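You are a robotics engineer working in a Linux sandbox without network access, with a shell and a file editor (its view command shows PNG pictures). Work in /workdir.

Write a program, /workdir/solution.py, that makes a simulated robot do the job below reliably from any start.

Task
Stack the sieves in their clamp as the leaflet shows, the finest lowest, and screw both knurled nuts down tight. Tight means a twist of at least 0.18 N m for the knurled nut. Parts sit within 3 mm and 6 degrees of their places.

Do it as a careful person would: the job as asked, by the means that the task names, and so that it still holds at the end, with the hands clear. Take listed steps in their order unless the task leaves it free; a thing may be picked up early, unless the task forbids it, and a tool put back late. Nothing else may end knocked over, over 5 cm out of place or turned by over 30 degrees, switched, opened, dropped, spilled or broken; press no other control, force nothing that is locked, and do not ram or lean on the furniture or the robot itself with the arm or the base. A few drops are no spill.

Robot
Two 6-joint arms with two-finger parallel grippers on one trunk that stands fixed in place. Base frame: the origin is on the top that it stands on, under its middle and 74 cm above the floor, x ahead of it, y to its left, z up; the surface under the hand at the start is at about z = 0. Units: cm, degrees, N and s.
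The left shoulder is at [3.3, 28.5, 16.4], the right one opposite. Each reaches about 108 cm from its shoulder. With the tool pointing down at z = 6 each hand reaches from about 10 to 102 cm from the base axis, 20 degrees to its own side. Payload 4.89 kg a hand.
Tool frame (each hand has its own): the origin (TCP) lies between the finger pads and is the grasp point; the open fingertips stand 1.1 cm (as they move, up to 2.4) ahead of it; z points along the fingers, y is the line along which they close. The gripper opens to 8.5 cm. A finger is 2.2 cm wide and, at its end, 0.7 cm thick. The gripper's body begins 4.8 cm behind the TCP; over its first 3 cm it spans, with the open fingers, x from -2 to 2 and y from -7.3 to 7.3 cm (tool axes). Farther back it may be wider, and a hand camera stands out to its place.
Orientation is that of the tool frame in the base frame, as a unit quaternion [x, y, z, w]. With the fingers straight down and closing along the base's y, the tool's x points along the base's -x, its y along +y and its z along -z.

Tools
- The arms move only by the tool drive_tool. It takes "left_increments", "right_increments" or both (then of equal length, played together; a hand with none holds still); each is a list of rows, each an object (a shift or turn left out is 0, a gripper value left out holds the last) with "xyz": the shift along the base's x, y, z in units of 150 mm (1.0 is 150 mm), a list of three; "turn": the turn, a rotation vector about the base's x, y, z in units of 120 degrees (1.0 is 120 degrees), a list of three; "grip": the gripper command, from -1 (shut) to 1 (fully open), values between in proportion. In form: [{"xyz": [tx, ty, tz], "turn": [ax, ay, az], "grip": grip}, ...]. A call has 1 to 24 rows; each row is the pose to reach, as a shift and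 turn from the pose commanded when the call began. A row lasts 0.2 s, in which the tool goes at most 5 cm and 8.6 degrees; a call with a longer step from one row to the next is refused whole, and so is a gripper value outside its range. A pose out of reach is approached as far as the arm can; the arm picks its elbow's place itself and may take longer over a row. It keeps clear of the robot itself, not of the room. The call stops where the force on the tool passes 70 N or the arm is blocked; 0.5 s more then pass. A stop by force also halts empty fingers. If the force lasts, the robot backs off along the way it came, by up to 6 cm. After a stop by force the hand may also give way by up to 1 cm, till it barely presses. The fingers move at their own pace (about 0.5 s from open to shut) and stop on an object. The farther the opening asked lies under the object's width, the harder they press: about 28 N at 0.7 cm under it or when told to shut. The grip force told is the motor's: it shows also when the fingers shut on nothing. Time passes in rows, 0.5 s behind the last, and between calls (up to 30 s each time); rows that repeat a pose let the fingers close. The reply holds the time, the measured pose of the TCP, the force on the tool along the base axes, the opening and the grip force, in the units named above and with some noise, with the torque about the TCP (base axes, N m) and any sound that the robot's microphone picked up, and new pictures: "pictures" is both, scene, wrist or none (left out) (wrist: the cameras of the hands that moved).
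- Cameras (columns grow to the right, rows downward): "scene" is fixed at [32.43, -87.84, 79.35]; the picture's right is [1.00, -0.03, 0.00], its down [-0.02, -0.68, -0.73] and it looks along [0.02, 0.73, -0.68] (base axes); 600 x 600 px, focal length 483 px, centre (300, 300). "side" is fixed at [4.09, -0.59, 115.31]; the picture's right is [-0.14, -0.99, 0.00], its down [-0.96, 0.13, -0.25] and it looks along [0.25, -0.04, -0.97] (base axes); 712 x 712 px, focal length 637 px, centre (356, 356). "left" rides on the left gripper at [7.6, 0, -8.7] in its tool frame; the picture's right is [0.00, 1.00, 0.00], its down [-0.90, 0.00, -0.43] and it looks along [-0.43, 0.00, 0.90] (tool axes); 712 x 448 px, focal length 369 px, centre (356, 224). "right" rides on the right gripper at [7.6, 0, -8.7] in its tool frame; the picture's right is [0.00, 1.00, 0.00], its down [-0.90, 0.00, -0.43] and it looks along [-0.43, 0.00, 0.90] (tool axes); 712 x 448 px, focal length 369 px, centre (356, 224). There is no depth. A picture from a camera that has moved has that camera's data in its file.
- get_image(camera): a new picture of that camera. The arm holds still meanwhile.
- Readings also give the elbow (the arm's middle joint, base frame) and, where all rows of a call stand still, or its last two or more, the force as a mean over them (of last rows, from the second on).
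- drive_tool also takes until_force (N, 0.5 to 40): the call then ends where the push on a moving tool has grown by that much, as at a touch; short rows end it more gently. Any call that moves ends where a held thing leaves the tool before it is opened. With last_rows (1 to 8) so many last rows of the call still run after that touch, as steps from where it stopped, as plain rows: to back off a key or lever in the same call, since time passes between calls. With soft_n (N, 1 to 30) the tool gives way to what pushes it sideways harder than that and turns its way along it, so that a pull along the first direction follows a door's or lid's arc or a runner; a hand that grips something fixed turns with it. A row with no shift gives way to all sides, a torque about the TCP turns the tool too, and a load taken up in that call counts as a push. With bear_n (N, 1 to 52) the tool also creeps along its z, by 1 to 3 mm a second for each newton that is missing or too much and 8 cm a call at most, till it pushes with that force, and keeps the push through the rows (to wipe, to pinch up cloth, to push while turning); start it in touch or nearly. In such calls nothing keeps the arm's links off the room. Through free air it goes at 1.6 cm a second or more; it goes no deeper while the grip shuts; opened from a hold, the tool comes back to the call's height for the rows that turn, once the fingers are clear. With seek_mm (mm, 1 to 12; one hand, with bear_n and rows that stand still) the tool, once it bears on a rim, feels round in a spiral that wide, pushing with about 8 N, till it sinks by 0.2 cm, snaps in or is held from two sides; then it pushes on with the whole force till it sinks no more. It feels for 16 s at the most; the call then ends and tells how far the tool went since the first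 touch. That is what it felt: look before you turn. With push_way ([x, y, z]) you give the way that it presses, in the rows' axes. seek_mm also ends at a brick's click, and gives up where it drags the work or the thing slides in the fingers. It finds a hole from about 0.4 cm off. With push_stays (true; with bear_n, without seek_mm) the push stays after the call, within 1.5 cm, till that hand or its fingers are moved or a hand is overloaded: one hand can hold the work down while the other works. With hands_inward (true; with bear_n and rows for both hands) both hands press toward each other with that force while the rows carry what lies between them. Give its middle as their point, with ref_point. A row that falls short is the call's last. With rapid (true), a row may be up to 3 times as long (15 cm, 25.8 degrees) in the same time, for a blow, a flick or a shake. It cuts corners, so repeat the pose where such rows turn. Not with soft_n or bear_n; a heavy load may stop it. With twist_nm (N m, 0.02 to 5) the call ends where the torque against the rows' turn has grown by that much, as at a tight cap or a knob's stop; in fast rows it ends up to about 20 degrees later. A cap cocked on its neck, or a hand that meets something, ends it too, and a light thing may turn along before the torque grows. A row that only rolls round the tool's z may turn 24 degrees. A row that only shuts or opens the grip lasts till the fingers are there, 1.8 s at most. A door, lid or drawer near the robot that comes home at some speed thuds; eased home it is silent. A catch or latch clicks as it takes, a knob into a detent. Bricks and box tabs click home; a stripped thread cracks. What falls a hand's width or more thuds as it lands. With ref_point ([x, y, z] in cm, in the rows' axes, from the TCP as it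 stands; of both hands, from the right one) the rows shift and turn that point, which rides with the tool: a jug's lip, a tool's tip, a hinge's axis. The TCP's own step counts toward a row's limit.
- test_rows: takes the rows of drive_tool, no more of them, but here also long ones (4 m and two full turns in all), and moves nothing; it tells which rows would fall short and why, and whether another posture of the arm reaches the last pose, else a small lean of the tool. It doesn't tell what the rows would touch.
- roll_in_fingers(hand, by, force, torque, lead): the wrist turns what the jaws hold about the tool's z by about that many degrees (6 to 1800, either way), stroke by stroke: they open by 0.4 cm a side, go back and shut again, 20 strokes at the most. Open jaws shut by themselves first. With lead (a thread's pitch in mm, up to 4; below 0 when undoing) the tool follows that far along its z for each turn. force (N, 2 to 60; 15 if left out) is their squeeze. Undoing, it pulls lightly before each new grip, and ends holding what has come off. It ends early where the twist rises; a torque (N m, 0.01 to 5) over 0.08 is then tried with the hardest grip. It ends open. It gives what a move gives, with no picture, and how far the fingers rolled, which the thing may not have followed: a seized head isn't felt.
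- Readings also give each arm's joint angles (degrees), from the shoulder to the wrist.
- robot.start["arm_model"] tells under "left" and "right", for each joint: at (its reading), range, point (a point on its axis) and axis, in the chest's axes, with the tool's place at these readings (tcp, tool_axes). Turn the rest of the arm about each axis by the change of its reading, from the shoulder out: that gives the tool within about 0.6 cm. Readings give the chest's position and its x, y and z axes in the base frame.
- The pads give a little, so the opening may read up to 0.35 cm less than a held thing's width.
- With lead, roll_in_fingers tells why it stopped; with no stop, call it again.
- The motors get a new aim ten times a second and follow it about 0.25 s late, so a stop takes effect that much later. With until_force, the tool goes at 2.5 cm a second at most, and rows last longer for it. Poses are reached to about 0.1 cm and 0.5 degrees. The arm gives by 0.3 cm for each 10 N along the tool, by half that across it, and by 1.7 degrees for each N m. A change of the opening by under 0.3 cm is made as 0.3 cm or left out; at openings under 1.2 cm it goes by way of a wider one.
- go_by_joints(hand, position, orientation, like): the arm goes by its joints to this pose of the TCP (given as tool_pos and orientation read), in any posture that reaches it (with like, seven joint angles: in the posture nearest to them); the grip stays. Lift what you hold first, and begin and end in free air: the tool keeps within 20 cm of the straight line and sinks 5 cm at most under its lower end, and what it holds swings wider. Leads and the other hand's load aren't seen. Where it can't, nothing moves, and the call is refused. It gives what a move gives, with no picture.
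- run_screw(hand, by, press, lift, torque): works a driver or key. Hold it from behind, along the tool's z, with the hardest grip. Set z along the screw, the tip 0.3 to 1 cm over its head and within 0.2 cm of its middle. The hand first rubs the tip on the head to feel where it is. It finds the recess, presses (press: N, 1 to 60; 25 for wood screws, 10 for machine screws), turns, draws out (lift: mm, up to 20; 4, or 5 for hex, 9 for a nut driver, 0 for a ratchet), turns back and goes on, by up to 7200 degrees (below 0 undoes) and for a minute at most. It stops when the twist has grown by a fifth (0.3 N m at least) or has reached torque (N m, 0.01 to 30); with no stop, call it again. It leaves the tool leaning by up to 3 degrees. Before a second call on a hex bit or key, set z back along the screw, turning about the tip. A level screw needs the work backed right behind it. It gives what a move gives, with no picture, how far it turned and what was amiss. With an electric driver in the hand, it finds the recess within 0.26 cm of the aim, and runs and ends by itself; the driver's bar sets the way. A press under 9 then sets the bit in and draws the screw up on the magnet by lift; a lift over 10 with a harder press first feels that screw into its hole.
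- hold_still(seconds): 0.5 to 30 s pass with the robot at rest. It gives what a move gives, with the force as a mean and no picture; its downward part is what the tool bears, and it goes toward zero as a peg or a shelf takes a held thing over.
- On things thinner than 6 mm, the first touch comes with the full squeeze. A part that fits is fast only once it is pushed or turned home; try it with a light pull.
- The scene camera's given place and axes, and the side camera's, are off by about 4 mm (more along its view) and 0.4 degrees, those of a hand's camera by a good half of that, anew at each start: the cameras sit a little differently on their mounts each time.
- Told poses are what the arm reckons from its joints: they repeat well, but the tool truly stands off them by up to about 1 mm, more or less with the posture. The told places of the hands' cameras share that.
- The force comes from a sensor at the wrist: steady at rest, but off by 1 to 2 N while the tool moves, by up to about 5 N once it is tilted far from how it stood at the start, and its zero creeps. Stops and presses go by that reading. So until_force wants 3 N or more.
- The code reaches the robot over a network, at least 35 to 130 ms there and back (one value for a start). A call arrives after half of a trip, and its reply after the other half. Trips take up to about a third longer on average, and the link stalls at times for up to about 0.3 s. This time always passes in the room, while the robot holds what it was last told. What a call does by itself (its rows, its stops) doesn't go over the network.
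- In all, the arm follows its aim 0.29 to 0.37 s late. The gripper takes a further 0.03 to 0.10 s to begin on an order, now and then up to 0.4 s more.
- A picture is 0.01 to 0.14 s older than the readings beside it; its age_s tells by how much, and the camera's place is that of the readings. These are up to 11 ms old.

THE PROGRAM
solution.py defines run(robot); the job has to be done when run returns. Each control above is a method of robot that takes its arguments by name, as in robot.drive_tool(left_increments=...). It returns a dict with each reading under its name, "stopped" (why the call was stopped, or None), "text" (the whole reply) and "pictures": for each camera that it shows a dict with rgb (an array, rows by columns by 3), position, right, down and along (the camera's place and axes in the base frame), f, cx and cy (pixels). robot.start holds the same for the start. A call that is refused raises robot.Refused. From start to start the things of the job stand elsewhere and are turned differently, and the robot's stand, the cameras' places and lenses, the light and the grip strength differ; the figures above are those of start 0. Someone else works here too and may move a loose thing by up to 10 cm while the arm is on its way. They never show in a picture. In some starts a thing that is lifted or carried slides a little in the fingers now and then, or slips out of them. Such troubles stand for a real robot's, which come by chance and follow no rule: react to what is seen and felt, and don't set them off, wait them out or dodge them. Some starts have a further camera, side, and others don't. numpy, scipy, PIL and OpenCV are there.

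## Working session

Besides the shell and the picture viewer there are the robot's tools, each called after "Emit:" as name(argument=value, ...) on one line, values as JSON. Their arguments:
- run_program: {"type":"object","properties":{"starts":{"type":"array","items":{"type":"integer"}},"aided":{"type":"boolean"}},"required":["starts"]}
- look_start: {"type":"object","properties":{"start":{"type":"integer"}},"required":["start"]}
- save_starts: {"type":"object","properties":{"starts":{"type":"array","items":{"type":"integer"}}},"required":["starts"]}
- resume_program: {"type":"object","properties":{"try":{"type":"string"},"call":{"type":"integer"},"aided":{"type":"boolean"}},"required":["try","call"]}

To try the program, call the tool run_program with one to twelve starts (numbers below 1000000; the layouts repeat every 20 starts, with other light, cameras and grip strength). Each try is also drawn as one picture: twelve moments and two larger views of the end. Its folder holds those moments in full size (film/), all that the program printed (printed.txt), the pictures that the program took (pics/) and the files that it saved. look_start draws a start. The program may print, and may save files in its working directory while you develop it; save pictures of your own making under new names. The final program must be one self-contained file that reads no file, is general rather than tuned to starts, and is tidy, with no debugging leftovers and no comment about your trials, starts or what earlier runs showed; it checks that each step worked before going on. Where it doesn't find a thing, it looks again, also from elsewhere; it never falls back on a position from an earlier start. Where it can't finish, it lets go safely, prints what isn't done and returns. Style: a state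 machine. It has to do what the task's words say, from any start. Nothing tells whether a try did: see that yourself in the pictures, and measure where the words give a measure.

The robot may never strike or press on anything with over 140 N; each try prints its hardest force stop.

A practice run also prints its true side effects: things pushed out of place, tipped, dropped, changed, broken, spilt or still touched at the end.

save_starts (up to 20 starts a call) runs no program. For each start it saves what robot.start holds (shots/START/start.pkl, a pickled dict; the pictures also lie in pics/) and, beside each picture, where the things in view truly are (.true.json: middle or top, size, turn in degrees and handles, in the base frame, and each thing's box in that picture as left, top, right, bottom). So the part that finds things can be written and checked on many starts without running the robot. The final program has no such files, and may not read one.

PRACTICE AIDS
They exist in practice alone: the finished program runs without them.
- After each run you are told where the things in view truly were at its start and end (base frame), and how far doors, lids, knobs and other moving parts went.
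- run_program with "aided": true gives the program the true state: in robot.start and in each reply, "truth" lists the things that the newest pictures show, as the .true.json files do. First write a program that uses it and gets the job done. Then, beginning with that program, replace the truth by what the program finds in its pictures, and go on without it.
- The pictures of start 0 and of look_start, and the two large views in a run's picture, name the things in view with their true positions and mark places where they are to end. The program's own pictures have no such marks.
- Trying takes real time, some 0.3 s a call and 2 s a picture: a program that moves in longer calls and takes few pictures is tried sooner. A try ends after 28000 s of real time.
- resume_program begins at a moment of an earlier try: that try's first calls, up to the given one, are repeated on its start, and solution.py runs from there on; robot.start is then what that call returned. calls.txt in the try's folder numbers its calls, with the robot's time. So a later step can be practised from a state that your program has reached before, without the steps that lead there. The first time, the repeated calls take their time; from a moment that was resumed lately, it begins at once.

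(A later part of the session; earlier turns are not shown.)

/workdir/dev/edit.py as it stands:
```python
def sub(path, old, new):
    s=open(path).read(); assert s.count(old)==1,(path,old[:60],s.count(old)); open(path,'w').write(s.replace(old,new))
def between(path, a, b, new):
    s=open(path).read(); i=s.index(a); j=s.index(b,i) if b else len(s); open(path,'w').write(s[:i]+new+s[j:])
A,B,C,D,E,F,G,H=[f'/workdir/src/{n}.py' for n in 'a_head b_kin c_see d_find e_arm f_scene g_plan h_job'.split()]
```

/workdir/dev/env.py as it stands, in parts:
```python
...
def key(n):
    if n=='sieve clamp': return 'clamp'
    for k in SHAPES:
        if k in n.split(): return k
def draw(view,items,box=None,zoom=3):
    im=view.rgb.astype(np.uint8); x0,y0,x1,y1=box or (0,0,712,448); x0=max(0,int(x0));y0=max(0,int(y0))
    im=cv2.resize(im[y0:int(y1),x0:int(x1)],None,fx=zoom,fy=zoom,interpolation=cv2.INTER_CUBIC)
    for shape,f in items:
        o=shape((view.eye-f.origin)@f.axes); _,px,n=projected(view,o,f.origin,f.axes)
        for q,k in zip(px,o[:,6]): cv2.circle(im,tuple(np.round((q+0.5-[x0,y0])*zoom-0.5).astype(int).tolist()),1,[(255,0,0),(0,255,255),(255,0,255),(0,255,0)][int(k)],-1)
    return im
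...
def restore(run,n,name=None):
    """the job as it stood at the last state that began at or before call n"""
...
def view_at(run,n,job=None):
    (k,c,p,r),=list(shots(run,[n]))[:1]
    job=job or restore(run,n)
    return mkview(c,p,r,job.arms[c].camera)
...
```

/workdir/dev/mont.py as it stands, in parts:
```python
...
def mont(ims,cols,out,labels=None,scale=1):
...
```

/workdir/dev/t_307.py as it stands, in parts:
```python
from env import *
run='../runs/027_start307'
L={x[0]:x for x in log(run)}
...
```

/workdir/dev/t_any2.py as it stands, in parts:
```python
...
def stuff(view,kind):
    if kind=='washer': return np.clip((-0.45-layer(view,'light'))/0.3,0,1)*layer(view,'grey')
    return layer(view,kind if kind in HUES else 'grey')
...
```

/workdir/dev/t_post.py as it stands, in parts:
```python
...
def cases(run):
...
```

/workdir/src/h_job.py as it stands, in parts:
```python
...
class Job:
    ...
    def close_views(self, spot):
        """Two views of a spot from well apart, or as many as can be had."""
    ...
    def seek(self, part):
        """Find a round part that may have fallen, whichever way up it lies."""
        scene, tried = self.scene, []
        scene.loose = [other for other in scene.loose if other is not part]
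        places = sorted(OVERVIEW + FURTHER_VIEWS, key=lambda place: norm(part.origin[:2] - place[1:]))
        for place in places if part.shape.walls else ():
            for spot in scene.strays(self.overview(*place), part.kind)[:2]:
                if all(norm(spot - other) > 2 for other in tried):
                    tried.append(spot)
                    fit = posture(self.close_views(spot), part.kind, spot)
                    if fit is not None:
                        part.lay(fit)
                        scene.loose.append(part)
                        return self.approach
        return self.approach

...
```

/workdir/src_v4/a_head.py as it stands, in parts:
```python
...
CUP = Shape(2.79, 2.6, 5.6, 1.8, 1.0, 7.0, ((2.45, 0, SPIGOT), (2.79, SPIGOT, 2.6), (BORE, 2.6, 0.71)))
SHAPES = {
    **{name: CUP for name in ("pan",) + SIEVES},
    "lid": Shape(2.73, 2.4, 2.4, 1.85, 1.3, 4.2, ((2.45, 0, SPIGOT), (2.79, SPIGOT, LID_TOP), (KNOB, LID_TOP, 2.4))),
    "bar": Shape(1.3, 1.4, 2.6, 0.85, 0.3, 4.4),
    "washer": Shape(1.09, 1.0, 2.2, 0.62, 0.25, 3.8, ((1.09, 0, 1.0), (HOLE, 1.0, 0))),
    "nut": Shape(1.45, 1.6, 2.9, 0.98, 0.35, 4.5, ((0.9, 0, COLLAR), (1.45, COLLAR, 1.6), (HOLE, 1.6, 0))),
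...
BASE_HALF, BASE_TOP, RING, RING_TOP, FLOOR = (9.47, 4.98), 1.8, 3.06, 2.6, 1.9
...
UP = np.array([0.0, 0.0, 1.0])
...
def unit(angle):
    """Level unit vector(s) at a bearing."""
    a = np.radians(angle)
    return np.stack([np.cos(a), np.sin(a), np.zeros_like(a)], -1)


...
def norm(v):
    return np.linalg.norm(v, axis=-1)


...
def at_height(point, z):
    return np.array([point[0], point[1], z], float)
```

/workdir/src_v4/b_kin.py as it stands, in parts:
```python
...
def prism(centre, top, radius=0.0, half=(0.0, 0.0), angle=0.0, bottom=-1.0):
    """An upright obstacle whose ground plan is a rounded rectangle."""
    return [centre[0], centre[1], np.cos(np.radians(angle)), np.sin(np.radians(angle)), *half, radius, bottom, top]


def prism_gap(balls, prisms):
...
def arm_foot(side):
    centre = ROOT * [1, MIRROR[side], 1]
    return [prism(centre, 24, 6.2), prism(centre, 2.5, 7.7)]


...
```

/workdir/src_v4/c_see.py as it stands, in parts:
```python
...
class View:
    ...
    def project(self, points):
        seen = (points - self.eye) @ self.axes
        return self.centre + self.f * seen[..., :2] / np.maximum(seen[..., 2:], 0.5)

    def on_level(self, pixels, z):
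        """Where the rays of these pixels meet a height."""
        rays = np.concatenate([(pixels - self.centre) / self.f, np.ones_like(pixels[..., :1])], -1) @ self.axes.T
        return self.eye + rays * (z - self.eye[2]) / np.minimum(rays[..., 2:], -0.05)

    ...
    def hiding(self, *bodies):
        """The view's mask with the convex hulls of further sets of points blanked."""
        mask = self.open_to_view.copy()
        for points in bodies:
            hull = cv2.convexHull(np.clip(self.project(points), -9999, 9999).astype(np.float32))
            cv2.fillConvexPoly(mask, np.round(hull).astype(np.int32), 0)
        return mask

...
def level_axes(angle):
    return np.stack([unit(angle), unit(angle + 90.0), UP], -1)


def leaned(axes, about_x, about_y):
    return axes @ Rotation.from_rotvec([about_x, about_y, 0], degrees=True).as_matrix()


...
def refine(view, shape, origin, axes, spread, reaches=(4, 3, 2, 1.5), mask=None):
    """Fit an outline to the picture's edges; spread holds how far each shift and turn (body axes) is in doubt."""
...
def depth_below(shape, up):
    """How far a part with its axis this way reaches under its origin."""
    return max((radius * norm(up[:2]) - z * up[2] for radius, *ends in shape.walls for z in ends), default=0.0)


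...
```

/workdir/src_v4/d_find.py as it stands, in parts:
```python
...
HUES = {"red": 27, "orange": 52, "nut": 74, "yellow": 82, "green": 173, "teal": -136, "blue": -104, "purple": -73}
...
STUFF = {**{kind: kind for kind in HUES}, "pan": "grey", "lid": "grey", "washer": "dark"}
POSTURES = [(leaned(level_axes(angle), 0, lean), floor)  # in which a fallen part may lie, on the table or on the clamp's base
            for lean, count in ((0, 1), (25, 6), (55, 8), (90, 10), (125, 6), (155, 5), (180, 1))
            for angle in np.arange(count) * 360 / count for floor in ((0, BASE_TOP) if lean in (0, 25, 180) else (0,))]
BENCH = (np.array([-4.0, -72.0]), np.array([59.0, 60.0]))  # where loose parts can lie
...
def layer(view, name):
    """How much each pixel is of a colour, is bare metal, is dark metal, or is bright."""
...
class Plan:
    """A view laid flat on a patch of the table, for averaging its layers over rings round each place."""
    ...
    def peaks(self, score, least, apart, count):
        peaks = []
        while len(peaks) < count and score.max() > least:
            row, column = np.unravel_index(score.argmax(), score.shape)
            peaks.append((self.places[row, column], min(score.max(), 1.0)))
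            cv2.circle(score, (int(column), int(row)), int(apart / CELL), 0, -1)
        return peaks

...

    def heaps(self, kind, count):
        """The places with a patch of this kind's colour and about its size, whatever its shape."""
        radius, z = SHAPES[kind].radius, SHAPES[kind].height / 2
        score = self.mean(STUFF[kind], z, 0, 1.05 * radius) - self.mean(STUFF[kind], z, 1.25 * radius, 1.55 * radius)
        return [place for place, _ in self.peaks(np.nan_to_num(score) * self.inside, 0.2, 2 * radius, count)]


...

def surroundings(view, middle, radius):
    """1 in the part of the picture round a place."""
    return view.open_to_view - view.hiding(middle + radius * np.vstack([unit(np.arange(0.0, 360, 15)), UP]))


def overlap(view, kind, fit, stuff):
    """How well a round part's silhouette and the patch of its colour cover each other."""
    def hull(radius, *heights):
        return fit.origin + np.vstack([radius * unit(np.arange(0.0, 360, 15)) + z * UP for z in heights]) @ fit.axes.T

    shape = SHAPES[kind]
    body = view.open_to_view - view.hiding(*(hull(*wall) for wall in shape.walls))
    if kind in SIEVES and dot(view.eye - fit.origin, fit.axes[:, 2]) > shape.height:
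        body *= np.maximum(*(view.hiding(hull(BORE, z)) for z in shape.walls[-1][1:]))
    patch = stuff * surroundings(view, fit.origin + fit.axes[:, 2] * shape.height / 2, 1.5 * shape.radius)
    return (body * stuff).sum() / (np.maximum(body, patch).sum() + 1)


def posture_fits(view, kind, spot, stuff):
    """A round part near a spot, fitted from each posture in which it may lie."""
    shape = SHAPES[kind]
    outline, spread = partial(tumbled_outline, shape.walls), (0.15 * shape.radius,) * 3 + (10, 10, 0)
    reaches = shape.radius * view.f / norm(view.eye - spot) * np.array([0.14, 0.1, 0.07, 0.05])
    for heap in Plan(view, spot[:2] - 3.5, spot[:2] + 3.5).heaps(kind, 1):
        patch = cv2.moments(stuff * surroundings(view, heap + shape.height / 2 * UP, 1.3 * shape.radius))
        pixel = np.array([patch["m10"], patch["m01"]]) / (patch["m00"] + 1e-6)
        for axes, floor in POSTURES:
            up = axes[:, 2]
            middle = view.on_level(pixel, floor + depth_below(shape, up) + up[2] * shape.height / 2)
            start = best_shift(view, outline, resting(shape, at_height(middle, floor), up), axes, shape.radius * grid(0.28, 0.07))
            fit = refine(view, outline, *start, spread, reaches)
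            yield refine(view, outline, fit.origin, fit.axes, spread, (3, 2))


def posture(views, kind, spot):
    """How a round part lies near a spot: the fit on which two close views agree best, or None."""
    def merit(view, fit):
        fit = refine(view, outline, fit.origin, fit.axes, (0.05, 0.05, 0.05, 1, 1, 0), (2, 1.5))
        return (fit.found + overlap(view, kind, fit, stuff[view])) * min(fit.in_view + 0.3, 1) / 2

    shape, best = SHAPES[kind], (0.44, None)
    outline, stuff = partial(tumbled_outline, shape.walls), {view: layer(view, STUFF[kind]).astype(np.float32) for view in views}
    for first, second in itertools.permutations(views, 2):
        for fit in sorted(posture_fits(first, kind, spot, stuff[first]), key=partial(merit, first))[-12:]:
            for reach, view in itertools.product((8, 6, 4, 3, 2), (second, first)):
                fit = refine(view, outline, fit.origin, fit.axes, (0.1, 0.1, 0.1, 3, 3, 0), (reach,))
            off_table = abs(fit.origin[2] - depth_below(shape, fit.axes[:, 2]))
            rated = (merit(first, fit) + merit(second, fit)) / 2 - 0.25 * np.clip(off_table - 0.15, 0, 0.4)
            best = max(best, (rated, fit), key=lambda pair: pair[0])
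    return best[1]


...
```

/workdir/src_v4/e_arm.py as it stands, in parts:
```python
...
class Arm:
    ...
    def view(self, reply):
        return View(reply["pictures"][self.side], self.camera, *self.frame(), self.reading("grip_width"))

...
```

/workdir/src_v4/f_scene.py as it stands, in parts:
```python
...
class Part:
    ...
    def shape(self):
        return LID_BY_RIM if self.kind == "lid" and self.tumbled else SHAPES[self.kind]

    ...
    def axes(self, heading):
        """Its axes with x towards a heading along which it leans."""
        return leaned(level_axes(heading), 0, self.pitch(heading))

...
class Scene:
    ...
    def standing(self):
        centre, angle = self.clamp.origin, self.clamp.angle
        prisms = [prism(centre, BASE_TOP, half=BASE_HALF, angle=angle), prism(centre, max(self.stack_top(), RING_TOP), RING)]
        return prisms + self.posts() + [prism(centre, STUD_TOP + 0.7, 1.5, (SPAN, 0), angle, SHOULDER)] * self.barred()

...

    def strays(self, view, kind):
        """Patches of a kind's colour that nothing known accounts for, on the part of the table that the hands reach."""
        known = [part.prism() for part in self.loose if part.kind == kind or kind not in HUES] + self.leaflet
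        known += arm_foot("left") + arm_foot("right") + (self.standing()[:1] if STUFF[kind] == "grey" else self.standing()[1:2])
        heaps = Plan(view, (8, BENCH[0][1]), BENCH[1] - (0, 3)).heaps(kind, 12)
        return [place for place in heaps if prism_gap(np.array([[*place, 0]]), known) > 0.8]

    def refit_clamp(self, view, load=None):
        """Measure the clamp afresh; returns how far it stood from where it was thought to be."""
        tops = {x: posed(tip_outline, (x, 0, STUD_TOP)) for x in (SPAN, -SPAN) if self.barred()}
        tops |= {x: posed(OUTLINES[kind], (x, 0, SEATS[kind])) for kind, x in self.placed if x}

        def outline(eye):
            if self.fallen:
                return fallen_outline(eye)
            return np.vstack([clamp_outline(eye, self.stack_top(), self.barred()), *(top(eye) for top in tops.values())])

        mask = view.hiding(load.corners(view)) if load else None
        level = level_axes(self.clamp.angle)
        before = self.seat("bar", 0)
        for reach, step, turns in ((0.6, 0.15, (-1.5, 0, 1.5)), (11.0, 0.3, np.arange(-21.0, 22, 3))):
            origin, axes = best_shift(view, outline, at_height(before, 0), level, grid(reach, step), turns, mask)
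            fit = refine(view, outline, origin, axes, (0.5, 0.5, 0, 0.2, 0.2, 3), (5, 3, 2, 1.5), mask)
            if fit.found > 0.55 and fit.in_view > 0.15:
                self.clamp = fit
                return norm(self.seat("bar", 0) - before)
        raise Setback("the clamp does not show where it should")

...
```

```bash
cd /workdir/dev && cat x4.py; cat t_post.py; cat logs.py; nproc; free -g
```

```text
_normal=Job.run
def _key(n):
    for k in SHAPES:
        if k in n.split() and n!='sieve clamp': return k
def _true(self,part):
    c=[t for t in self.link.readings.get('truth',[]) if _key(t['name'])==part.kind]
    mid=part.origin+part.up*part.shape.height/2
    c=sorted(c,key=lambda t:norm(np.array(t['centre'][:2])-mid[:2]))
    return (c[0]['tilt'],np.array(c[0]['centre'])-mid,c[0]['foot_top_z'][0]) if c else None
def _x4(self):
    R=_R[0]; sc=self.scene; pl=self.planner
    cl=[t for t in self.link.readings['truth'] if t['name']=='sieve clamp']
    if cl and cl[0]['tilt']>50: return
    rng=np.random.default_rng(int(abs(self.link.readings['left_tool_pos'][0])*100))
    self.wake(); self.survey()
    want=['pan','lid','nut','washer','nut']+list(rng.choice(SIEVES,2,replace=False)); rng.shuffle(want); done=[]; out=[]
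    for kind in want:
      part=next((p for p in sc.loose if p.kind==kind and p not in done),None)
      if part is None: continue
      done.append(part); self.surveys=0
      try:
        mode=rng.choice(['flip','flip','side','toss'])
        t0={'flip':45,'side':-45,'toss':rng.choice([-45,0,45])}[mode]
        m=min([pl.awkward(a,part,t0) for a in self.arms.values()],key=lambda m:m.cost)
        if not np.isfinite(m.cost):
            mode,t0='toss',0; m=min([pl.awkward(a,part,t0) for a in self.arms.values()],key=lambda m:m.cost)
            if not np.isfinite(m.cost): continue
        self.move=m; arm=m.arm; self.park(arm.other)
        if part not in sc.update(self.travel(arm,raised(m.pick,HOVER),part.shape.opening,True,[m.pick]),part.origin,8): continue
        m=self.move=pl.awkward(arm,part,t0)
        if not np.isfinite(m.cost): continue
        self.travel(arm,raised(m.pick,HOVER),part.shape.opening,False,[m.pick])
        if self.grasp()==self.approach: continue
        spot,_=pl.spot(arm)
        t1={'flip':-85,'side':45,'toss':-80 if t0>=0 else 45}[mode]
        z={'flip':9.0,'side':8.7 if kind in STACK else 7.0,'toss':rng.uniform(10,16)}[mode]
        C=np.array([pose(at_height(spot,z),h,t1) for h in rng.permutation(COMPASS)])
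        C=C[pl.room(arm,C,arm.tool(),sc.for_travel(arm),0.3)>0]
        tgt=next((c for c in C[:6] if self.free_way(arm,c)),raised(arm.load.table_pose(spot,_),12))
        self.travel(arm,tgt)
        if mode=='side': arm.feel([raised(tgt,-5.5)],0.3)
        arm.let_go(); m.taken=False; part.origin=arm.pose()[:3]
        self.link.call('hold_still',seconds=2); arm.rise(14)
        R.note('DROP',kind,mode)
        pl.options=lambda arms:iter([[pl.awkward(a,part,t) for a in arms for t in TILTS if part in sc.loose]])
        state=partial(self.seek,part); story=[]
        for n in range(40):
            sk=isinstance(state,partial)
            try: state=state()
            except Setback as e: story.append('setback:'+str(e)[:30]); state=self.recover; continue
            if sk:
                if part not in sc.loose: story.append('LOST'); break
                t=_true(self,part); story.append('%.0f/%s'%(np.degrees(np.arccos(part.up[2])),'?' if t is None else '%d e%.1f'%(t[0],norm(t[1]))))
                if not part.tumbled: story.append('ok'); break
            if state==self.survey: story.append('NO MOVE'); break
        R.note('STORY',kind,mode,story); print(kind,mode,' '.join(story))
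      except Setback as e:
        R.note('skip',e)
        for a in self.arms.values():
            if a.load: a.let_go()
        try: self.wake()
        except Setback: return
Job.run=_x4
from env import *
import re
from multiprocessing import Pool
src=open('/workdir/src/d_find.py').read(); i=src.index('def posture(views'); j=src.index('def label_bearing')
exec(src[i:j].replace('(0.44, None)','(0.0, None); agreed=[]').replace('lambda pair: pair[0])','lambda pair: pair[0]); agreed.append((rated,fit))').replace('return best[1]','return *best,agreed'))
def cases(run):
    S=states(run); out=[]
    T=open(run+'/trace.txt').read().split('\n'); kind=None; ev=[]
    for l in T:
        m=re.match(r'\[(\d+) \d+s\] (DROP|SEEK|APPROACH|STORY|RECOVER) (\w+)',l)
        if m: ev.append((int(m[1]),m[2],m[3]))
    for (n,e,k),(n1,_,_) in zip(ev,ev[1:]):
        if e=='DROP': kind=k
        if e=='SEEK' and kind:
            job=restore(run,n,'seek'); V=[]
            for c,side,p,r in shots(run,range(n+1,n1+1)):
                v=mkview(side,p,r,job.arms[side].camera)
                if v.tcp[2]<20:
                    V.append((c,v,r['truth']))
                    if len(V)==2:
                        spot=at_height(V[0][1].tcp+11*V[0][1].tool[:,2],0)
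                        if norm(spot-(v.tcp+11*v.tool[:,2]))<1: out.append((kind,spot,V)); V=[]
                        else: V=V[1:]
    return out
def work(run):
    lines=[]
    for kind,spot,V in cases(run):
        t0=time.time(); best,f,ag=posture([v for _,v,_ in V],kind,spot)
        t=[t for _,_,T in V for t in T if key(t['name'])==kind and norm(np.array(t['centre'][:2])-spot[:2])<4]
        s=f'{run[-12:]} {V[0][0]:4} {kind:7} merit {best:.2f}'
        if f:
            up=f.axes[:,2]; alt=max([(m,g.lean) for m,g in ag if (abs if kind=='washer' else float)(dot(g.axes[:,2],up))<0.95],default=(0,0))
            s+=f' lean {f.lean:3.0f} alt {alt[0]:.2f}@{alt[1]:3.0f}'
        s+=' true %3d e%.1f'%(t[0]['tilt'],norm(f.origin+up*SHAPES[kind].height/2-t[0]['centre']) if f else 9) if t else ' FALSE'
        lines.append(s+' %.1fs'%(time.time()-t0))
    return '\n'.join(lines)
if __name__=='__main__':
    with Pool(4) as P:
        for s in P.map(work,sorted(glob.glob('../runs/'+sys.argv[1]+'_*'))): print(s)
import pickle,os,glob,numpy as np
from PIL import Image
from scipy.spatial.transform import Rotation as Rot
def log(run):
    out=[]
    with open(f'{run}/log.pkl','rb') as f:
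        while True:
            try: out.append(pickle.load(f))
            except (EOFError,pickle.UnpicklingError): return out
def shots(run,only=None):
    """(n, side, picture with rgb, reply) for each hand picture"""
    files={c:sorted(glob.glob(f'{run}/pics/*_{c}.png'),key=lambda f:int(os.path.basename(f).split('_')[0])) for c in('left','right')}
    idx={'left':0,'right':0}
    for n,name,k,r,t in log(run):
        if isinstance(r,dict):
            for c,p in r['pictures'].items():
                if c in idx:
                    idx[c]+=1
                    if only is not None and n not in only: continue
                    p=dict(p); p['rgb']=np.array(Image.open(files[c][idx[c]-1]).convert('RGB')); yield n,c,p,r
2
               total        used        free      shared  buff/cache   available
Mem:               3           0           3           0           0           3
Swap:              0           0           0
```

```bash
cd /workdir/dev && python - <<'E'
exec(open('edit.py').read())
between(D,'POSTURES = ','BENCH = ','''POSTURES = [leaned(level_axes(angle), 0, lean)  # in which a fallen part may lie
            for lean, count in ((0, 1), (25, 6), (55, 8), (90, 10), (125, 6), (155, 5), (180, 1))
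            for angle in np.arange(count) * 360 / count]
FLOORS = np.array([0, BASE_TOP])  # and what it may lie on: the table or the clamp's base
''')
sub(D,'for axes, floor in POSTURES:','for axes, floor in itertools.product(POSTURES, FLOORS):')
sub(D,'''            off_table = abs(fit.origin[2] - depth_below(shape, fit.axes[:, 2]))
            rated = (merit(first, fit) + merit(second, fit)) / 2 - 0.25 * np.clip(off_table - 0.15, 0, 0.4)''',
'''            afloat = abs(fit.origin[2] - depth_below(shape, fit.axes[:, 2]) - FLOORS).min()
            rated = (merit(first, fit) + merit(second, fit)) / 2 - 0.25 * np.clip(afloat - 0.15, 0, 0.4)''')
E
cat > t_307b.py <<'E'
from env import *
src=open('/workdir/src/d_find.py').read(); i=src.index('def posture(views'); j=src.index('def label_bearing')
exec(src[i:j].replace('(0.44, None)','(0.0, None)').replace('return best[1]','return best'))
run='../runs/027_start307'
job=restore(run,143,'seek')
for ns,spot in (((148,151),(29.8,-14.6)),((177,180),(30.2,-12.6))):
    V=[view_at(run,n,job) for n in ns]; t0=time.time()
    m,f=posture(V,'yellow',at_height(spot,0)); print(m,f.origin+f.axes[:,2]*1.3,f.axes[:,2],f.found,time.time()-t0)
E
python t_307b.py; time python t_post.py 025 > /tmp/post_new.txt; cat /tmp/post_new.txt
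```

```text
0.4361886419770393 [ 31.23 -15.52   4.68] [-0.88 -0.08 -0.47] 0.3798449612403101 3.958888292312622
0.4976274688775604 [ 28.51 -13.66   2.96] [-0.55 -0.67 -0.5 ] 0.4153846153846154 3.804957866668701
s/025_start0   36 pan     merit 0.47 lean  84 alt 0.43@ 86 true  90 e0.3 8.3s
s/025_start0   46 pan     merit 0.00 FALSE 0.1s
s/025_start0   56 pan     merit 0.58 lean  91 alt 0.40@ 88 true  90 e0.2 7.8s
s/025_start0   66 pan     merit 0.00 FALSE 0.1s
s/025_start0   78 pan     merit 0.00 FALSE 0.1s
s/025_start0   94 pan     merit 0.00 FALSE 0.1s
s/025_start0  101 pan     merit 0.00 FALSE 0.1s
s/025_start0  126 nut     merit 0.75 lean  88 alt 0.68@ 49 true  90 e0.2 4.8s
s/025_start2   35 nut     merit 0.93 lean   2 alt 0.78@ 29 true   0 e0.1 4.6s
s/025_start2   58 pan     merit 0.78 lean 179 alt 0.60@ 15 true 180 e0.1 7.5s
s/025_start2   80 pan     merit 0.82 lean   2 alt 0.71@173 true   0 e0.2 7.8s
s/025_start2  103 red     merit 0.82 lean 178 alt 0.67@160 true 180 e0.2 7.7s
s/025_start2  122 red     merit 0.84 lean   0 alt 0.52@179 true   0 e0.1 7.5s
s/025_start2  164 nut     merit 0.81 lean  91 alt 0.65@ 89 true  90 e0.1 5.4s
s/025_start2  185 nut     merit 0.92 lean   1 alt 0.75@ 30 true   0 e0.1 5.4s
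s/025_start2  208 washer  merit 0.82 lean   3 alt 0.68@156 true 180 e0.0 4.3s
s/025_start6   47 pan     merit 0.73 lean 179 alt 0.62@  1 true 180 e0.4 8.8s
s/025_start6   71 pan     merit 0.82 lean   2 alt 0.71@168 true   0 e0.1 8.0s
s/025_start6   96 washer  merit 0.76 lean   4 alt 0.59@157 true 180 e0.1 4.0s
s/025_start6  133 lid     merit 0.00 FALSE 0.1s
s/025_start6  139 lid     merit 0.55 lean  91 alt 0.42@ 88 true  90 e0.1 6.6s
s/025_start6  158 lid     merit 0.90 lean   0 alt 0.65@179 true   0 e0.2 7.2s
s/025_start6  183 nut     merit 0.84 lean 177 alt 0.79@  4 true 180 e0.1 5.0s
s/025_start6  202 nut     merit 0.90 lean 178 alt 0.78@  4 true 180 e0.0 5.3s
s/025_start6  225 nut     merit 0.91 lean   3 alt 0.72@ 49 true   0 e0.2 5.5s
s/025_start6  250 teal    merit 0.89 lean 163 alt 0.65@165 true 163 e0.1 8.5s
s/025_start6  271 teal    merit 0.80 lean   1 alt 0.47@180 true   0 e0.0 9.1s
s/025_start7   33 pan     merit 0.71 lean  89 alt 0.57@ 90 true  90 e0.0 8.5s
s/025_start7   54 pan     merit 0.81 lean   0 alt 0.70@171 true   0 e0.1 7.4s
s/025_start7   81 teal    merit 0.86 lean 179 alt 0.67@159 true 180 e0.1 7.9s
s/025_start7  102 teal    merit 0.81 lean   0 alt 0.50@179 true   0 e0.1 8.5s
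s/025_start7  126 lid     merit 0.78 lean   1 alt 0.59@167 true   0 e0.1 7.2s
s/025_start7  149 green   merit 0.81 lean   0 alt 0.48@179 true   0 e0.1 8.3s
s/025_start7  178 nut     merit 0.93 lean 178 alt 0.78@  4 true 180 e0.1 5.6s
s/025_start7  200 nut     merit 0.93 lean   3 alt 0.76@ 40 true   0 e0.1 5.9s
s/025_start7  224 washer  merit 0.74 lean  90 alt 0.59@122 true  90 e0.1 4.8s
s/025_start7  245 washer  merit 0.85 lean 177 alt 0.66@155 true   0 e0.1 4.7s
s/025_start8   34 red     merit 0.73 lean  89 alt 0.60@ 85 true  90 e0.3 8.4s
s/025_start8   56 red     merit 0.83 lean   0 alt 0.52@180 true   0 e0.1 8.2s
s/025_start8   80 washer  merit 0.76 lean 177 alt 0.60@155 true 180 e0.1 4.0s
s/025_start8  106 nut     merit 0.83 lean 178 alt 0.75@  5 true 180 e0.3 5.1s
s/025_start8  128 nut     merit 0.95 lean   2 alt 0.74@ 31 true   0 e0.0 5.7s
s/025_start8  152 blue    merit 0.57 lean  83 alt 0.56@ 89 true  90 e0.2 8.3s
s/025_start8  173 blue    merit 0.81 lean 179 alt 0.59@128 FALSE 7.7s
s/025_start8  197 blue    merit 0.79 lean   0 alt 0.52@179 true   0 e0.1 4.2s
s/025_start8  224 lid     merit 0.83 lean   1 alt 0.57@159 true   0 e0.2 3.9s
s/025_start8  250 nut     merit 0.73 lean  90 alt 0.67@121 true  90 e0.2 2.6s
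s/025_start8  272 nut     merit 0.94 lean   1 alt 0.75@ 28 true   0 e0.0 2.5s
s/025_start9   35 pan     merit 0.78 lean  90 alt 0.70@ 91 true  90 e0.1 8.3s
s/025_start9   54 pan     merit 0.81 lean   1 alt 0.72@178 true   0 e0.1 8.4s
s/025_start9   79 washer  merit 0.80 lean   3 alt 0.66@156 true   0 e0.1 1.9s
s/025_start9  102 purple  merit 0.84 lean 179 alt 0.59@134 true 180 e0.0 3.8s
s/025_start9  121 purple  merit 0.83 lean   0 alt 0.49@179 true   0 e0.1 3.7s
s/025_start9  146 nut     merit 0.82 lean  91 alt 0.64@ 91 true  90 e0.2 2.7s
s/025_start9  168 nut     merit 0.92 lean   3 alt 0.73@ 49 true   0 e0.1 2.5s
s/025_start9  233 lid     merit 0.86 lean 154 alt 0.73@ 27 true 155 e0.1 3.5s
s/025_start9  256 lid     merit 0.93 lean   1 alt 0.65@179 true   0 e0.1 3.6s
s/025_start9  283 green   merit 0.83 lean   1 alt 0.46@171 true   0 e0.1 3.6s
real	1m36.402s
user	2m58.271s
sys	0m1.486s
```

```bash
cd /workdir/dev && cat > t_307c.py <<'E'
from env import *
run='../runs/027_start307'
job=restore(run,143,'seek'); kind='yellow'; shape=CUP; outline=partial(tumbled_outline, shape.walls)
ims=[];lab=[]
for n,spot in ((148,(29.8,-14.6)),(151,(29.8,-14.6)),(177,(30.2,-12.6)),(180,(30.2,-12.6))):
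    v=view_at(run,n,job); stuff=layer(v,kind).astype(np.float32); spot=at_height(spot,0)
    best=None
    for a in range(20,80,10):
      for lean in (80,90,100):
        ax=leaned(level_axes(float(a)),0,lean); o=np.array([30.2,-14.8,4.7])-ax[:,2]*1.3
        f=refine(v,outline,o,ax,(0.2,0.2,0.2,5,5,0),(8,6,4,3,2))
        if best is None or f.found>best.found: best=f
    heaps=Plan(v, spot[:2] - 3.5, spot[:2] + 3.5).heaps(kind, 1)
    print(n,best.origin+best.axes[:,2]*1.3,best.axes[:,2],best.found,overlap(v,kind,best,stuff),heaps, v.on_level(v.project(np.array([30.2,-14.8,4.7])),1.3))
    px=v.project(np.array([30.2,-14.8,4.7])); box=(px[0]-110,px[1]-110,px[0]+110,px[1]+110)
    ims.append(draw(v,[(outline,best)],box,1.5)); lab.append(str(n))
    S=stuff*(0.5+0.5*surroundings(v,heaps[0]+1.3*UP,1.3*shape.radius)) if heaps else stuff
    v.rgb=np.dstack([S*255]*3); ims.append(draw(v,[],box,1.5)); lab.append('')
mont(ims,4,'/workdir/pics/m.png',lab)
E
python t_307c.py
```

```text
148 [ 30.14 -14.81   4.79] [0.7  0.68 0.24] 0.6615384615384615 0.71833575 [array([ 30.3, -11.5,   0. ])] [29.46 -9.81  1.3 ]
151 [ 30.24 -14.86   4.79] [0.69 0.69 0.22] 0.5958904109589042 0.7408709 [array([ 28.1, -12.9,   0. ])] [ 26.43 -11.54   1.3 ]
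177 [ 30.25 -14.86   4.8 ] [0.69 0.68 0.23] 0.6666666666666666 0.7802885 [array([ 28.1, -13.3,   0. ])] [ 26.31 -12.23   1.3 ]
180 [ 30.1  -14.9    4.73] [0.69 0.69 0.22] 0.7678571428571429 0.7095415 [array([ 27.9, -15.1,   0. ])] [ 25.1  -15.49   1.3 ]
```

View /workdir/pics/m.png

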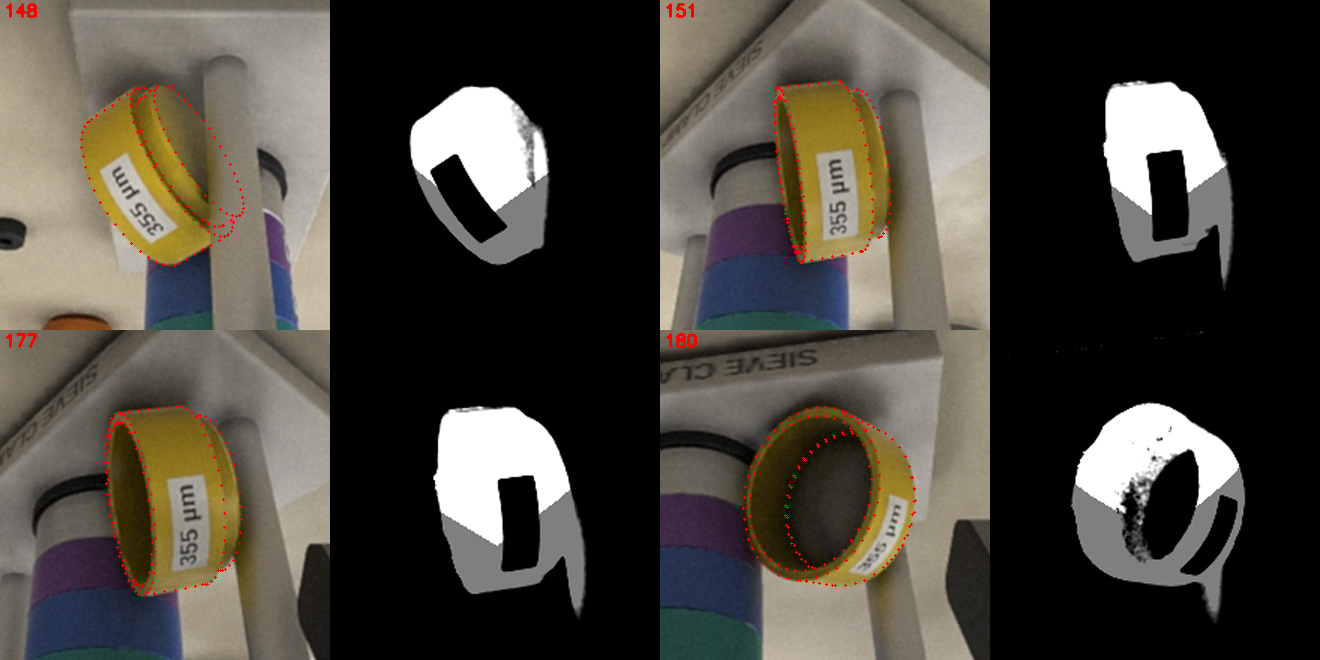

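```bash
cd /workdir/dev && python - <<'E'
exec(open('edit.py').read())
between(D,'def surroundings','def overlap','''def surroundings(view, middle, radius):
    """1 in the part of the picture round a place."""
    return view.open_to_view - view.hiding(middle + radius * unit(np.arange(0.0, 360, 15)) @ view.axes.T)


''')
sub(D,'''    for heap in Plan(view, spot[:2] - 3.5, spot[:2] + 3.5).heaps(kind, 1):
        patch = cv2.moments(stuff * surroundings(view, heap + shape.height / 2 * UP, 1.3 * shape.radius))
        pixel = np.array([patch["m10"], patch["m01"]]) / (patch["m00"] + 1e-6)
''','''    for heap in Plan(view, spot[:2] - 2 - shape.radius, spot[:2] + 2 + shape.radius).heaps(kind, 1):
        pixel = view.project(heap + shape.height / 2 * UP)
        for _ in range(3):
            patch = cv2.moments(stuff * surroundings(view, view.on_level(pixel, shape.radius), 1.25 * shape.radius))
            pixel = np.array([patch["m10"], patch["m01"]]) / (patch["m00"] + 1e-6)
''')
E
python t_307b.py; time python t_post.py 025 > /tmp/post_new2.txt; paste -d'|' <(cut -c3-37 /tmp/post_new.txt) <(cut -c27- /tmp/post_new2.txt)
```

```text
0.503330310421792 [ 30.41 -14.68   4.86] [0.75 0.66 0.07] 0.35877862595419846 3.8921427726745605
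0.6990436471643902 [ 30.18 -14.9    4.76] [0.68 0.7  0.22] 0.7559523809523809 4.087022304534912
025_start0   36 pan     merit 0.47 |merit 0.47 lean  84 alt 0.43@ 86 true  90 e0.3 8.6s
025_start0   46 pan     merit 0.00 |merit 0.00 FALSE 0.1s
025_start0   56 pan     merit 0.58 |merit 0.58 lean  91 alt 0.40@ 87 true  90 e0.2 8.1s
025_start0   66 pan     merit 0.00 |merit 0.44 lean  29 alt 0.43@ 35 FALSE 7.9s
025_start0   78 pan     merit 0.00 |merit 0.65 lean   0 alt 0.56@179 FALSE 8.4s
025_start0   94 pan     merit 0.00 |merit 0.00 FALSE 0.1s
025_start0  101 pan     merit 0.00 |merit 0.00 FALSE 0.2s
025_start0  126 nut     merit 0.75 |merit 0.75 lean  88 alt 0.68@ 49 true  90 e0.2 6.0s
025_start2   35 nut     merit 0.93 |merit 0.93 lean   2 alt 0.78@ 29 true   0 e0.1 5.7s
025_start2   58 pan     merit 0.78 |merit 0.78 lean 179 alt 0.61@ 16 true 180 e0.1 8.7s
025_start2   80 pan     merit 0.82 |merit 0.82 lean   2 alt 0.71@173 true   0 e0.2 8.6s
025_start2  103 red     merit 0.82 |merit 0.82 lean 178 alt 0.67@160 true 180 e0.2 8.2s
025_start2  122 red     merit 0.84 |merit 0.84 lean   0 alt 0.52@179 true   0 e0.1 8.1s
025_start2  164 nut     merit 0.81 |merit 0.81 lean  91 alt 0.65@ 89 true  90 e0.1 5.8s
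025_start2  185 nut     merit 0.92 |merit 0.92 lean   1 alt 0.75@ 30 true   0 e0.1 5.7s
025_start2  208 washer  merit 0.82 |merit 0.82 lean   3 alt 0.68@156 true 180 e0.0 4.4s
025_start6   47 pan     merit 0.73 |merit 0.75 lean 179 alt 0.62@  1 true 180 e0.4 8.7s
025_start6   71 pan     merit 0.82 |merit 0.82 lean   2 alt 0.70@168 true   0 e0.1 8.0s
025_start6   96 washer  merit 0.76 |merit 0.76 lean   4 alt 0.59@157 true 180 e0.1 3.8s
025_start6  133 lid     merit 0.00 |merit 0.00 FALSE 0.1s
025_start6  139 lid     merit 0.55 |merit 0.40 lean  88 alt 0.38@ 81 true  90 e0.8 7.7s
025_start6  158 lid     merit 0.90 |merit 0.90 lean   0 alt 0.65@179 true   0 e0.2 8.3s
025_start6  183 nut     merit 0.84 |merit 0.84 lean 178 alt 0.79@  4 true 180 e0.1 5.9s
025_start6  202 nut     merit 0.90 |merit 0.90 lean 178 alt 0.78@  4 true 180 e0.0 6.0s
025_start6  225 nut     merit 0.91 |merit 0.91 lean   3 alt 0.72@ 49 true   0 e0.2 5.6s
025_start6  250 teal    merit 0.89 |merit 0.89 lean 163 alt 0.65@165 true 163 e0.1 8.6s
025_start6  271 teal    merit 0.80 |merit 0.80 lean   1 alt 0.47@180 true   0 e0.0 8.5s
025_start7   33 pan     merit 0.71 |merit 0.71 lean  89 alt 0.57@ 90 true  90 e0.0 8.0s
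025_start7   54 pan     merit 0.81 |merit 0.80 lean   1 alt 0.70@171 true   0 e0.1 8.5s
025_start7   81 teal    merit 0.86 |merit 0.86 lean 179 alt 0.67@159 true 180 e0.1 8.0s
025_start7  102 teal    merit 0.81 |merit 0.81 lean   0 alt 0.50@179 true   0 e0.1 8.3s
025_start7  126 lid     merit 0.78 |merit 0.78 lean   1 alt 0.59@167 true   0 e0.1 7.9s
025_start7  149 green   merit 0.81 |merit 0.81 lean   0 alt 0.48@179 true   0 e0.1 8.6s
025_start7  178 nut     merit 0.93 |merit 0.93 lean 178 alt 0.78@  4 true 180 e0.1 5.9s
025_start7  200 nut     merit 0.93 |merit 0.93 lean   3 alt 0.76@ 40 true   0 e0.1 5.9s
025_start7  224 washer  merit 0.74 |merit 0.74 lean  90 alt 0.59@122 true  90 e0.1 4.5s
025_start7  245 washer  merit 0.85 |merit 0.85 lean 177 alt 0.66@155 true   0 e0.1 4.5s
025_start8   34 red     merit 0.73 |merit 0.73 lean  89 alt 0.60@ 85 true  90 e0.3 8.3s
025_start8   56 red     merit 0.83 |merit 0.83 lean   0 alt 0.52@180 true   0 e0.1 8.8s
025_start8   80 washer  merit 0.76 |merit 0.76 lean 177 alt 0.59@155 true 180 e0.1 4.3s
025_start8  106 nut     merit 0.83 |merit 0.83 lean 178 alt 0.75@  5 true 180 e0.3 5.5s
025_start8  128 nut     merit 0.95 |merit 0.95 lean   2 alt 0.74@ 31 true   0 e0.0 4.5s
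025_start8  152 blue    merit 0.57 |merit 0.57 lean  83 alt 0.56@ 89 true  90 e0.2 3.8s
025_start8  173 blue    merit 0.81 |merit 0.81 lean 179 alt 0.59@128 FALSE 3.8s
025_start8  197 blue    merit 0.79 |merit 0.79 lean   0 alt 0.52@179 true   0 e0.1 3.9s
025_start8  224 lid     merit 0.83 |merit 0.83 lean   1 alt 0.56@159 true   0 e0.3 3.9s
025_start8  250 nut     merit 0.73 |merit 0.73 lean  90 alt 0.67@121 true  90 e0.2 2.8s
025_start8  272 nut     merit 0.94 |merit 0.94 lean   1 alt 0.75@ 28 true   0 e0.0 2.7s
025_start9   35 pan     merit 0.78 |merit 0.78 lean  90 alt 0.70@ 91 true  90 e0.1 8.3s
025_start9   54 pan     merit 0.81 |merit 0.81 lean   1 alt 0.72@178 true   0 e0.1 6.8s
025_start9   79 washer  merit 0.80 |merit 0.80 lean   3 alt 0.66@156 true   0 e0.1 2.0s
025_start9  102 purple  merit 0.84 |merit 0.84 lean 179 alt 0.59@134 true 180 e0.0 3.7s
025_start9  121 purple  merit 0.83 |merit 0.83 lean   0 alt 0.49@179 true   0 e0.1 3.8s
025_start9  146 nut     merit 0.82 |merit 0.82 lean  91 alt 0.64@ 91 true  90 e0.2 2.6s
025_start9  168 nut     merit 0.92 |merit 0.92 lean   3 alt 0.73@ 49 true   0 e0.1 2.5s
025_start9  233 lid     merit 0.86 |merit 0.83 lean 155 alt 0.69@ 28 true 155 e0.1 3.7s
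025_start9  256 lid     merit 0.93 |merit 0.93 lean   1 alt 0.65@179 true   0 e0.1 3.5s
025_start9  283 green   merit 0.83 |merit 0.83 lean   1 alt 0.46@171 true   0 e0.1 3.8s
real	1m40.003s
user	3m11.632s
sys	0m1.468s
```

```bash
cd /workdir/dev && python - <<'E'
exec(open('edit.py').read())
sub(D,'''    def heaps(self, kind, count):
        """The places with a patch of this kind's colour and about its size, whatever its shape."""''','''    def heaps(self, kind, known):
        """The places, clear of known things, with a patch of this kind's colour and about its size, whatever its shape."""''')
sub(D,'''        return [place for place, _ in self.peaks(np.nan_to_num(score) * self.inside, 0.2, 2 * radius, count)]''',
'''        places = [place for place, _ in self.peaks(np.nan_to_num(score) * self.inside, 0.2, 2 * radius, 12)]
        return [place for place in places if prism_gap(np.array([[*place, 0]]), known) > 0.8]''')
sub(D,'def posture_fits(view, kind, spot, stuff):','def posture_fits(view, kind, spot, known, stuff):')
sub(D,'''    for heap in Plan(view, spot[:2] - 2 - shape.radius, spot[:2] + 2 + shape.radius).heaps(kind, 1):
''','''    heaps = Plan(view, spot[:2] - 2 - shape.radius, spot[:2] + 2 + shape.radius).heaps(kind, known)
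    for heap in sorted(heaps, key=lambda heap: norm(heap - spot))[:1]:
''')
sub(D,'def posture(views, kind, spot):','def posture(views, kind, spot, known):')
sub(D,'posture_fits(first, kind, spot, stuff[first])','posture_fits(first, kind, spot, known, stuff[first])')
between(F,'    def strays(','    def refit_clamp','''    def lookalikes(self, kind):
        """The known things that may have the colour of a part of this kind."""
        known = [part.prism() for part in self.loose if part.kind == kind or kind not in HUES] + self.leaflet
        return known + arm_foot("left") + arm_foot("right") + self.standing()[:1] * (STUFF[kind] == "grey")

    def strays(self, view, kind):
        """Patches of a kind's colour that nothing known accounts for, on the part of the table that the hands reach."""
        return Plan(view, (8, BENCH[0][1]), BENCH[1] - (0, 3)).heaps(kind, self.lookalikes(kind) + self.standing()[1:2])

''')
sub(H,'fit = posture(self.close_views(spot), part.kind, spot)','fit = posture(self.close_views(spot), part.kind, spot, scene.lookalikes(part.kind))')
s=open('t_post.py').read()
s=s.replace("out.append((kind,spot,V))","out.append((kind,spot,V,job.scene))").replace("for kind,spot,V in cases(run):\n","for kind,spot,V,sc in cases(run):\n        sc.loose=[p for p in sc.loose if not(p.kind==kind and norm((p.origin-spot)[:2])<4)]\n").replace("kind,spot)\n        t=","kind,spot,sc.lookalikes(kind))\n        t=").replace('Pool(4)','Pool(2)')
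open('t_post.py','w').write(s)
s=open('t_307b.py').read().replace("at_height(spot,0))","at_height(spot,0),job.scene.lookalikes('yellow'))"); open('t_307b.py','w').write(s)
E
python t_307b.py; time python t_post.py 025 > /tmp/post_new2.txt; paste -d'|' <(cut -c3-37 /tmp/post_new.txt) <(cut -c27- /tmp/post_new2.txt) | awk '{d=$5-$7; if (d>0.015||d<-0.015||/FALSE/) print}'
```

```text
0.503330310421792 [ 30.41 -14.68   4.86] [0.75 0.66 0.07] 0.35877862595419846 4.1938722133636475
0.6990436471643902 [ 30.18 -14.9    4.76] [0.68 0.7  0.22] 0.7559523809523809 3.994666814804077
025_start0   46 pan     merit 0.00 |merit 0.00 FALSE 0.1s
025_start0   66 pan     merit 0.00 |merit 0.00 FALSE 0.1s
025_start0   78 pan     merit 0.00 |merit 0.00 FALSE 0.1s
025_start0   94 pan     merit 0.00 |merit 0.00 FALSE 0.1s
025_start0  101 pan     merit 0.00 |merit 0.00 FALSE 0.1s
025_start6   47 pan     merit 0.73 |merit 0.75 lean 179 alt 0.62@  1 true 180 e0.4 3.9s
025_start6  133 lid     merit 0.00 |merit 0.00 FALSE 0.1s
025_start6  139 lid     merit 0.55 |merit 0.40 lean  88 alt 0.38@ 81 true  90 e0.8 1.9s
025_start8  173 blue    merit 0.81 |merit 0.81 lean 179 alt 0.59@128 FALSE 4.0s
025_start9  233 lid     merit 0.86 |merit 0.83 lean 155 alt 0.69@ 28 true 155 e0.1 3.7s
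real	1m36.209s
user	2m54.697s
sys	0m0.692s
```

```bash
cd /workdir/dev && cat > t_c.py <<'E'
from t_post import *
run='../runs/025_start6'
kind,spot,V,sc=[c for c in cases(run) if c[2][0][0]==139][0]
sc.loose=[p for p in sc.loose if not(p.kind==kind and norm((p.origin-spot)[:2])<4)]
shape=SHAPES[kind]; outline=partial(tumbled_outline, shape.walls)
m,f,_=posture([v for _,v,_ in V],kind,spot,sc.lookalikes(kind))
ims=[];lab=[]
for n,v,T in V:
    stuff=layer(v,STUFF[kind]).astype(np.float32)
    heaps=Plan(v, spot[:2] - 2-shape.radius, spot[:2] + 2+shape.radius).heaps(kind, sc.lookalikes(kind)); print(spot,heaps,[t['centre'] for t in T if key(t['name'])==kind])
    px=v.project(spot+1.3*UP); box=(px[0]-130,px[1]-130,px[0]+130,px[1]+130)
    ims.append(draw(v,[(outline,f)],box,1.2)); lab.append(str(n))
    S=stuff*(0.5+0.5*surroundings(v,heaps[0]+1.3*UP,1.3*shape.radius)) if heaps else stuff
    v.rgb=np.dstack([S*255]*3); ims.append(draw(v,[],box,1.2)); lab.append('')
mont(ims,4,'/workdir/pics/m.png',lab)
E
python t_c.py
```

```text
[33.99 21.22  0.  ] [array([35.46, 22.49,  0.  ])] [[34.3, 23.0, 2.8]]
[33.99 21.22  0.  ] [] [[34.3, 23.0, 2.8]]
```

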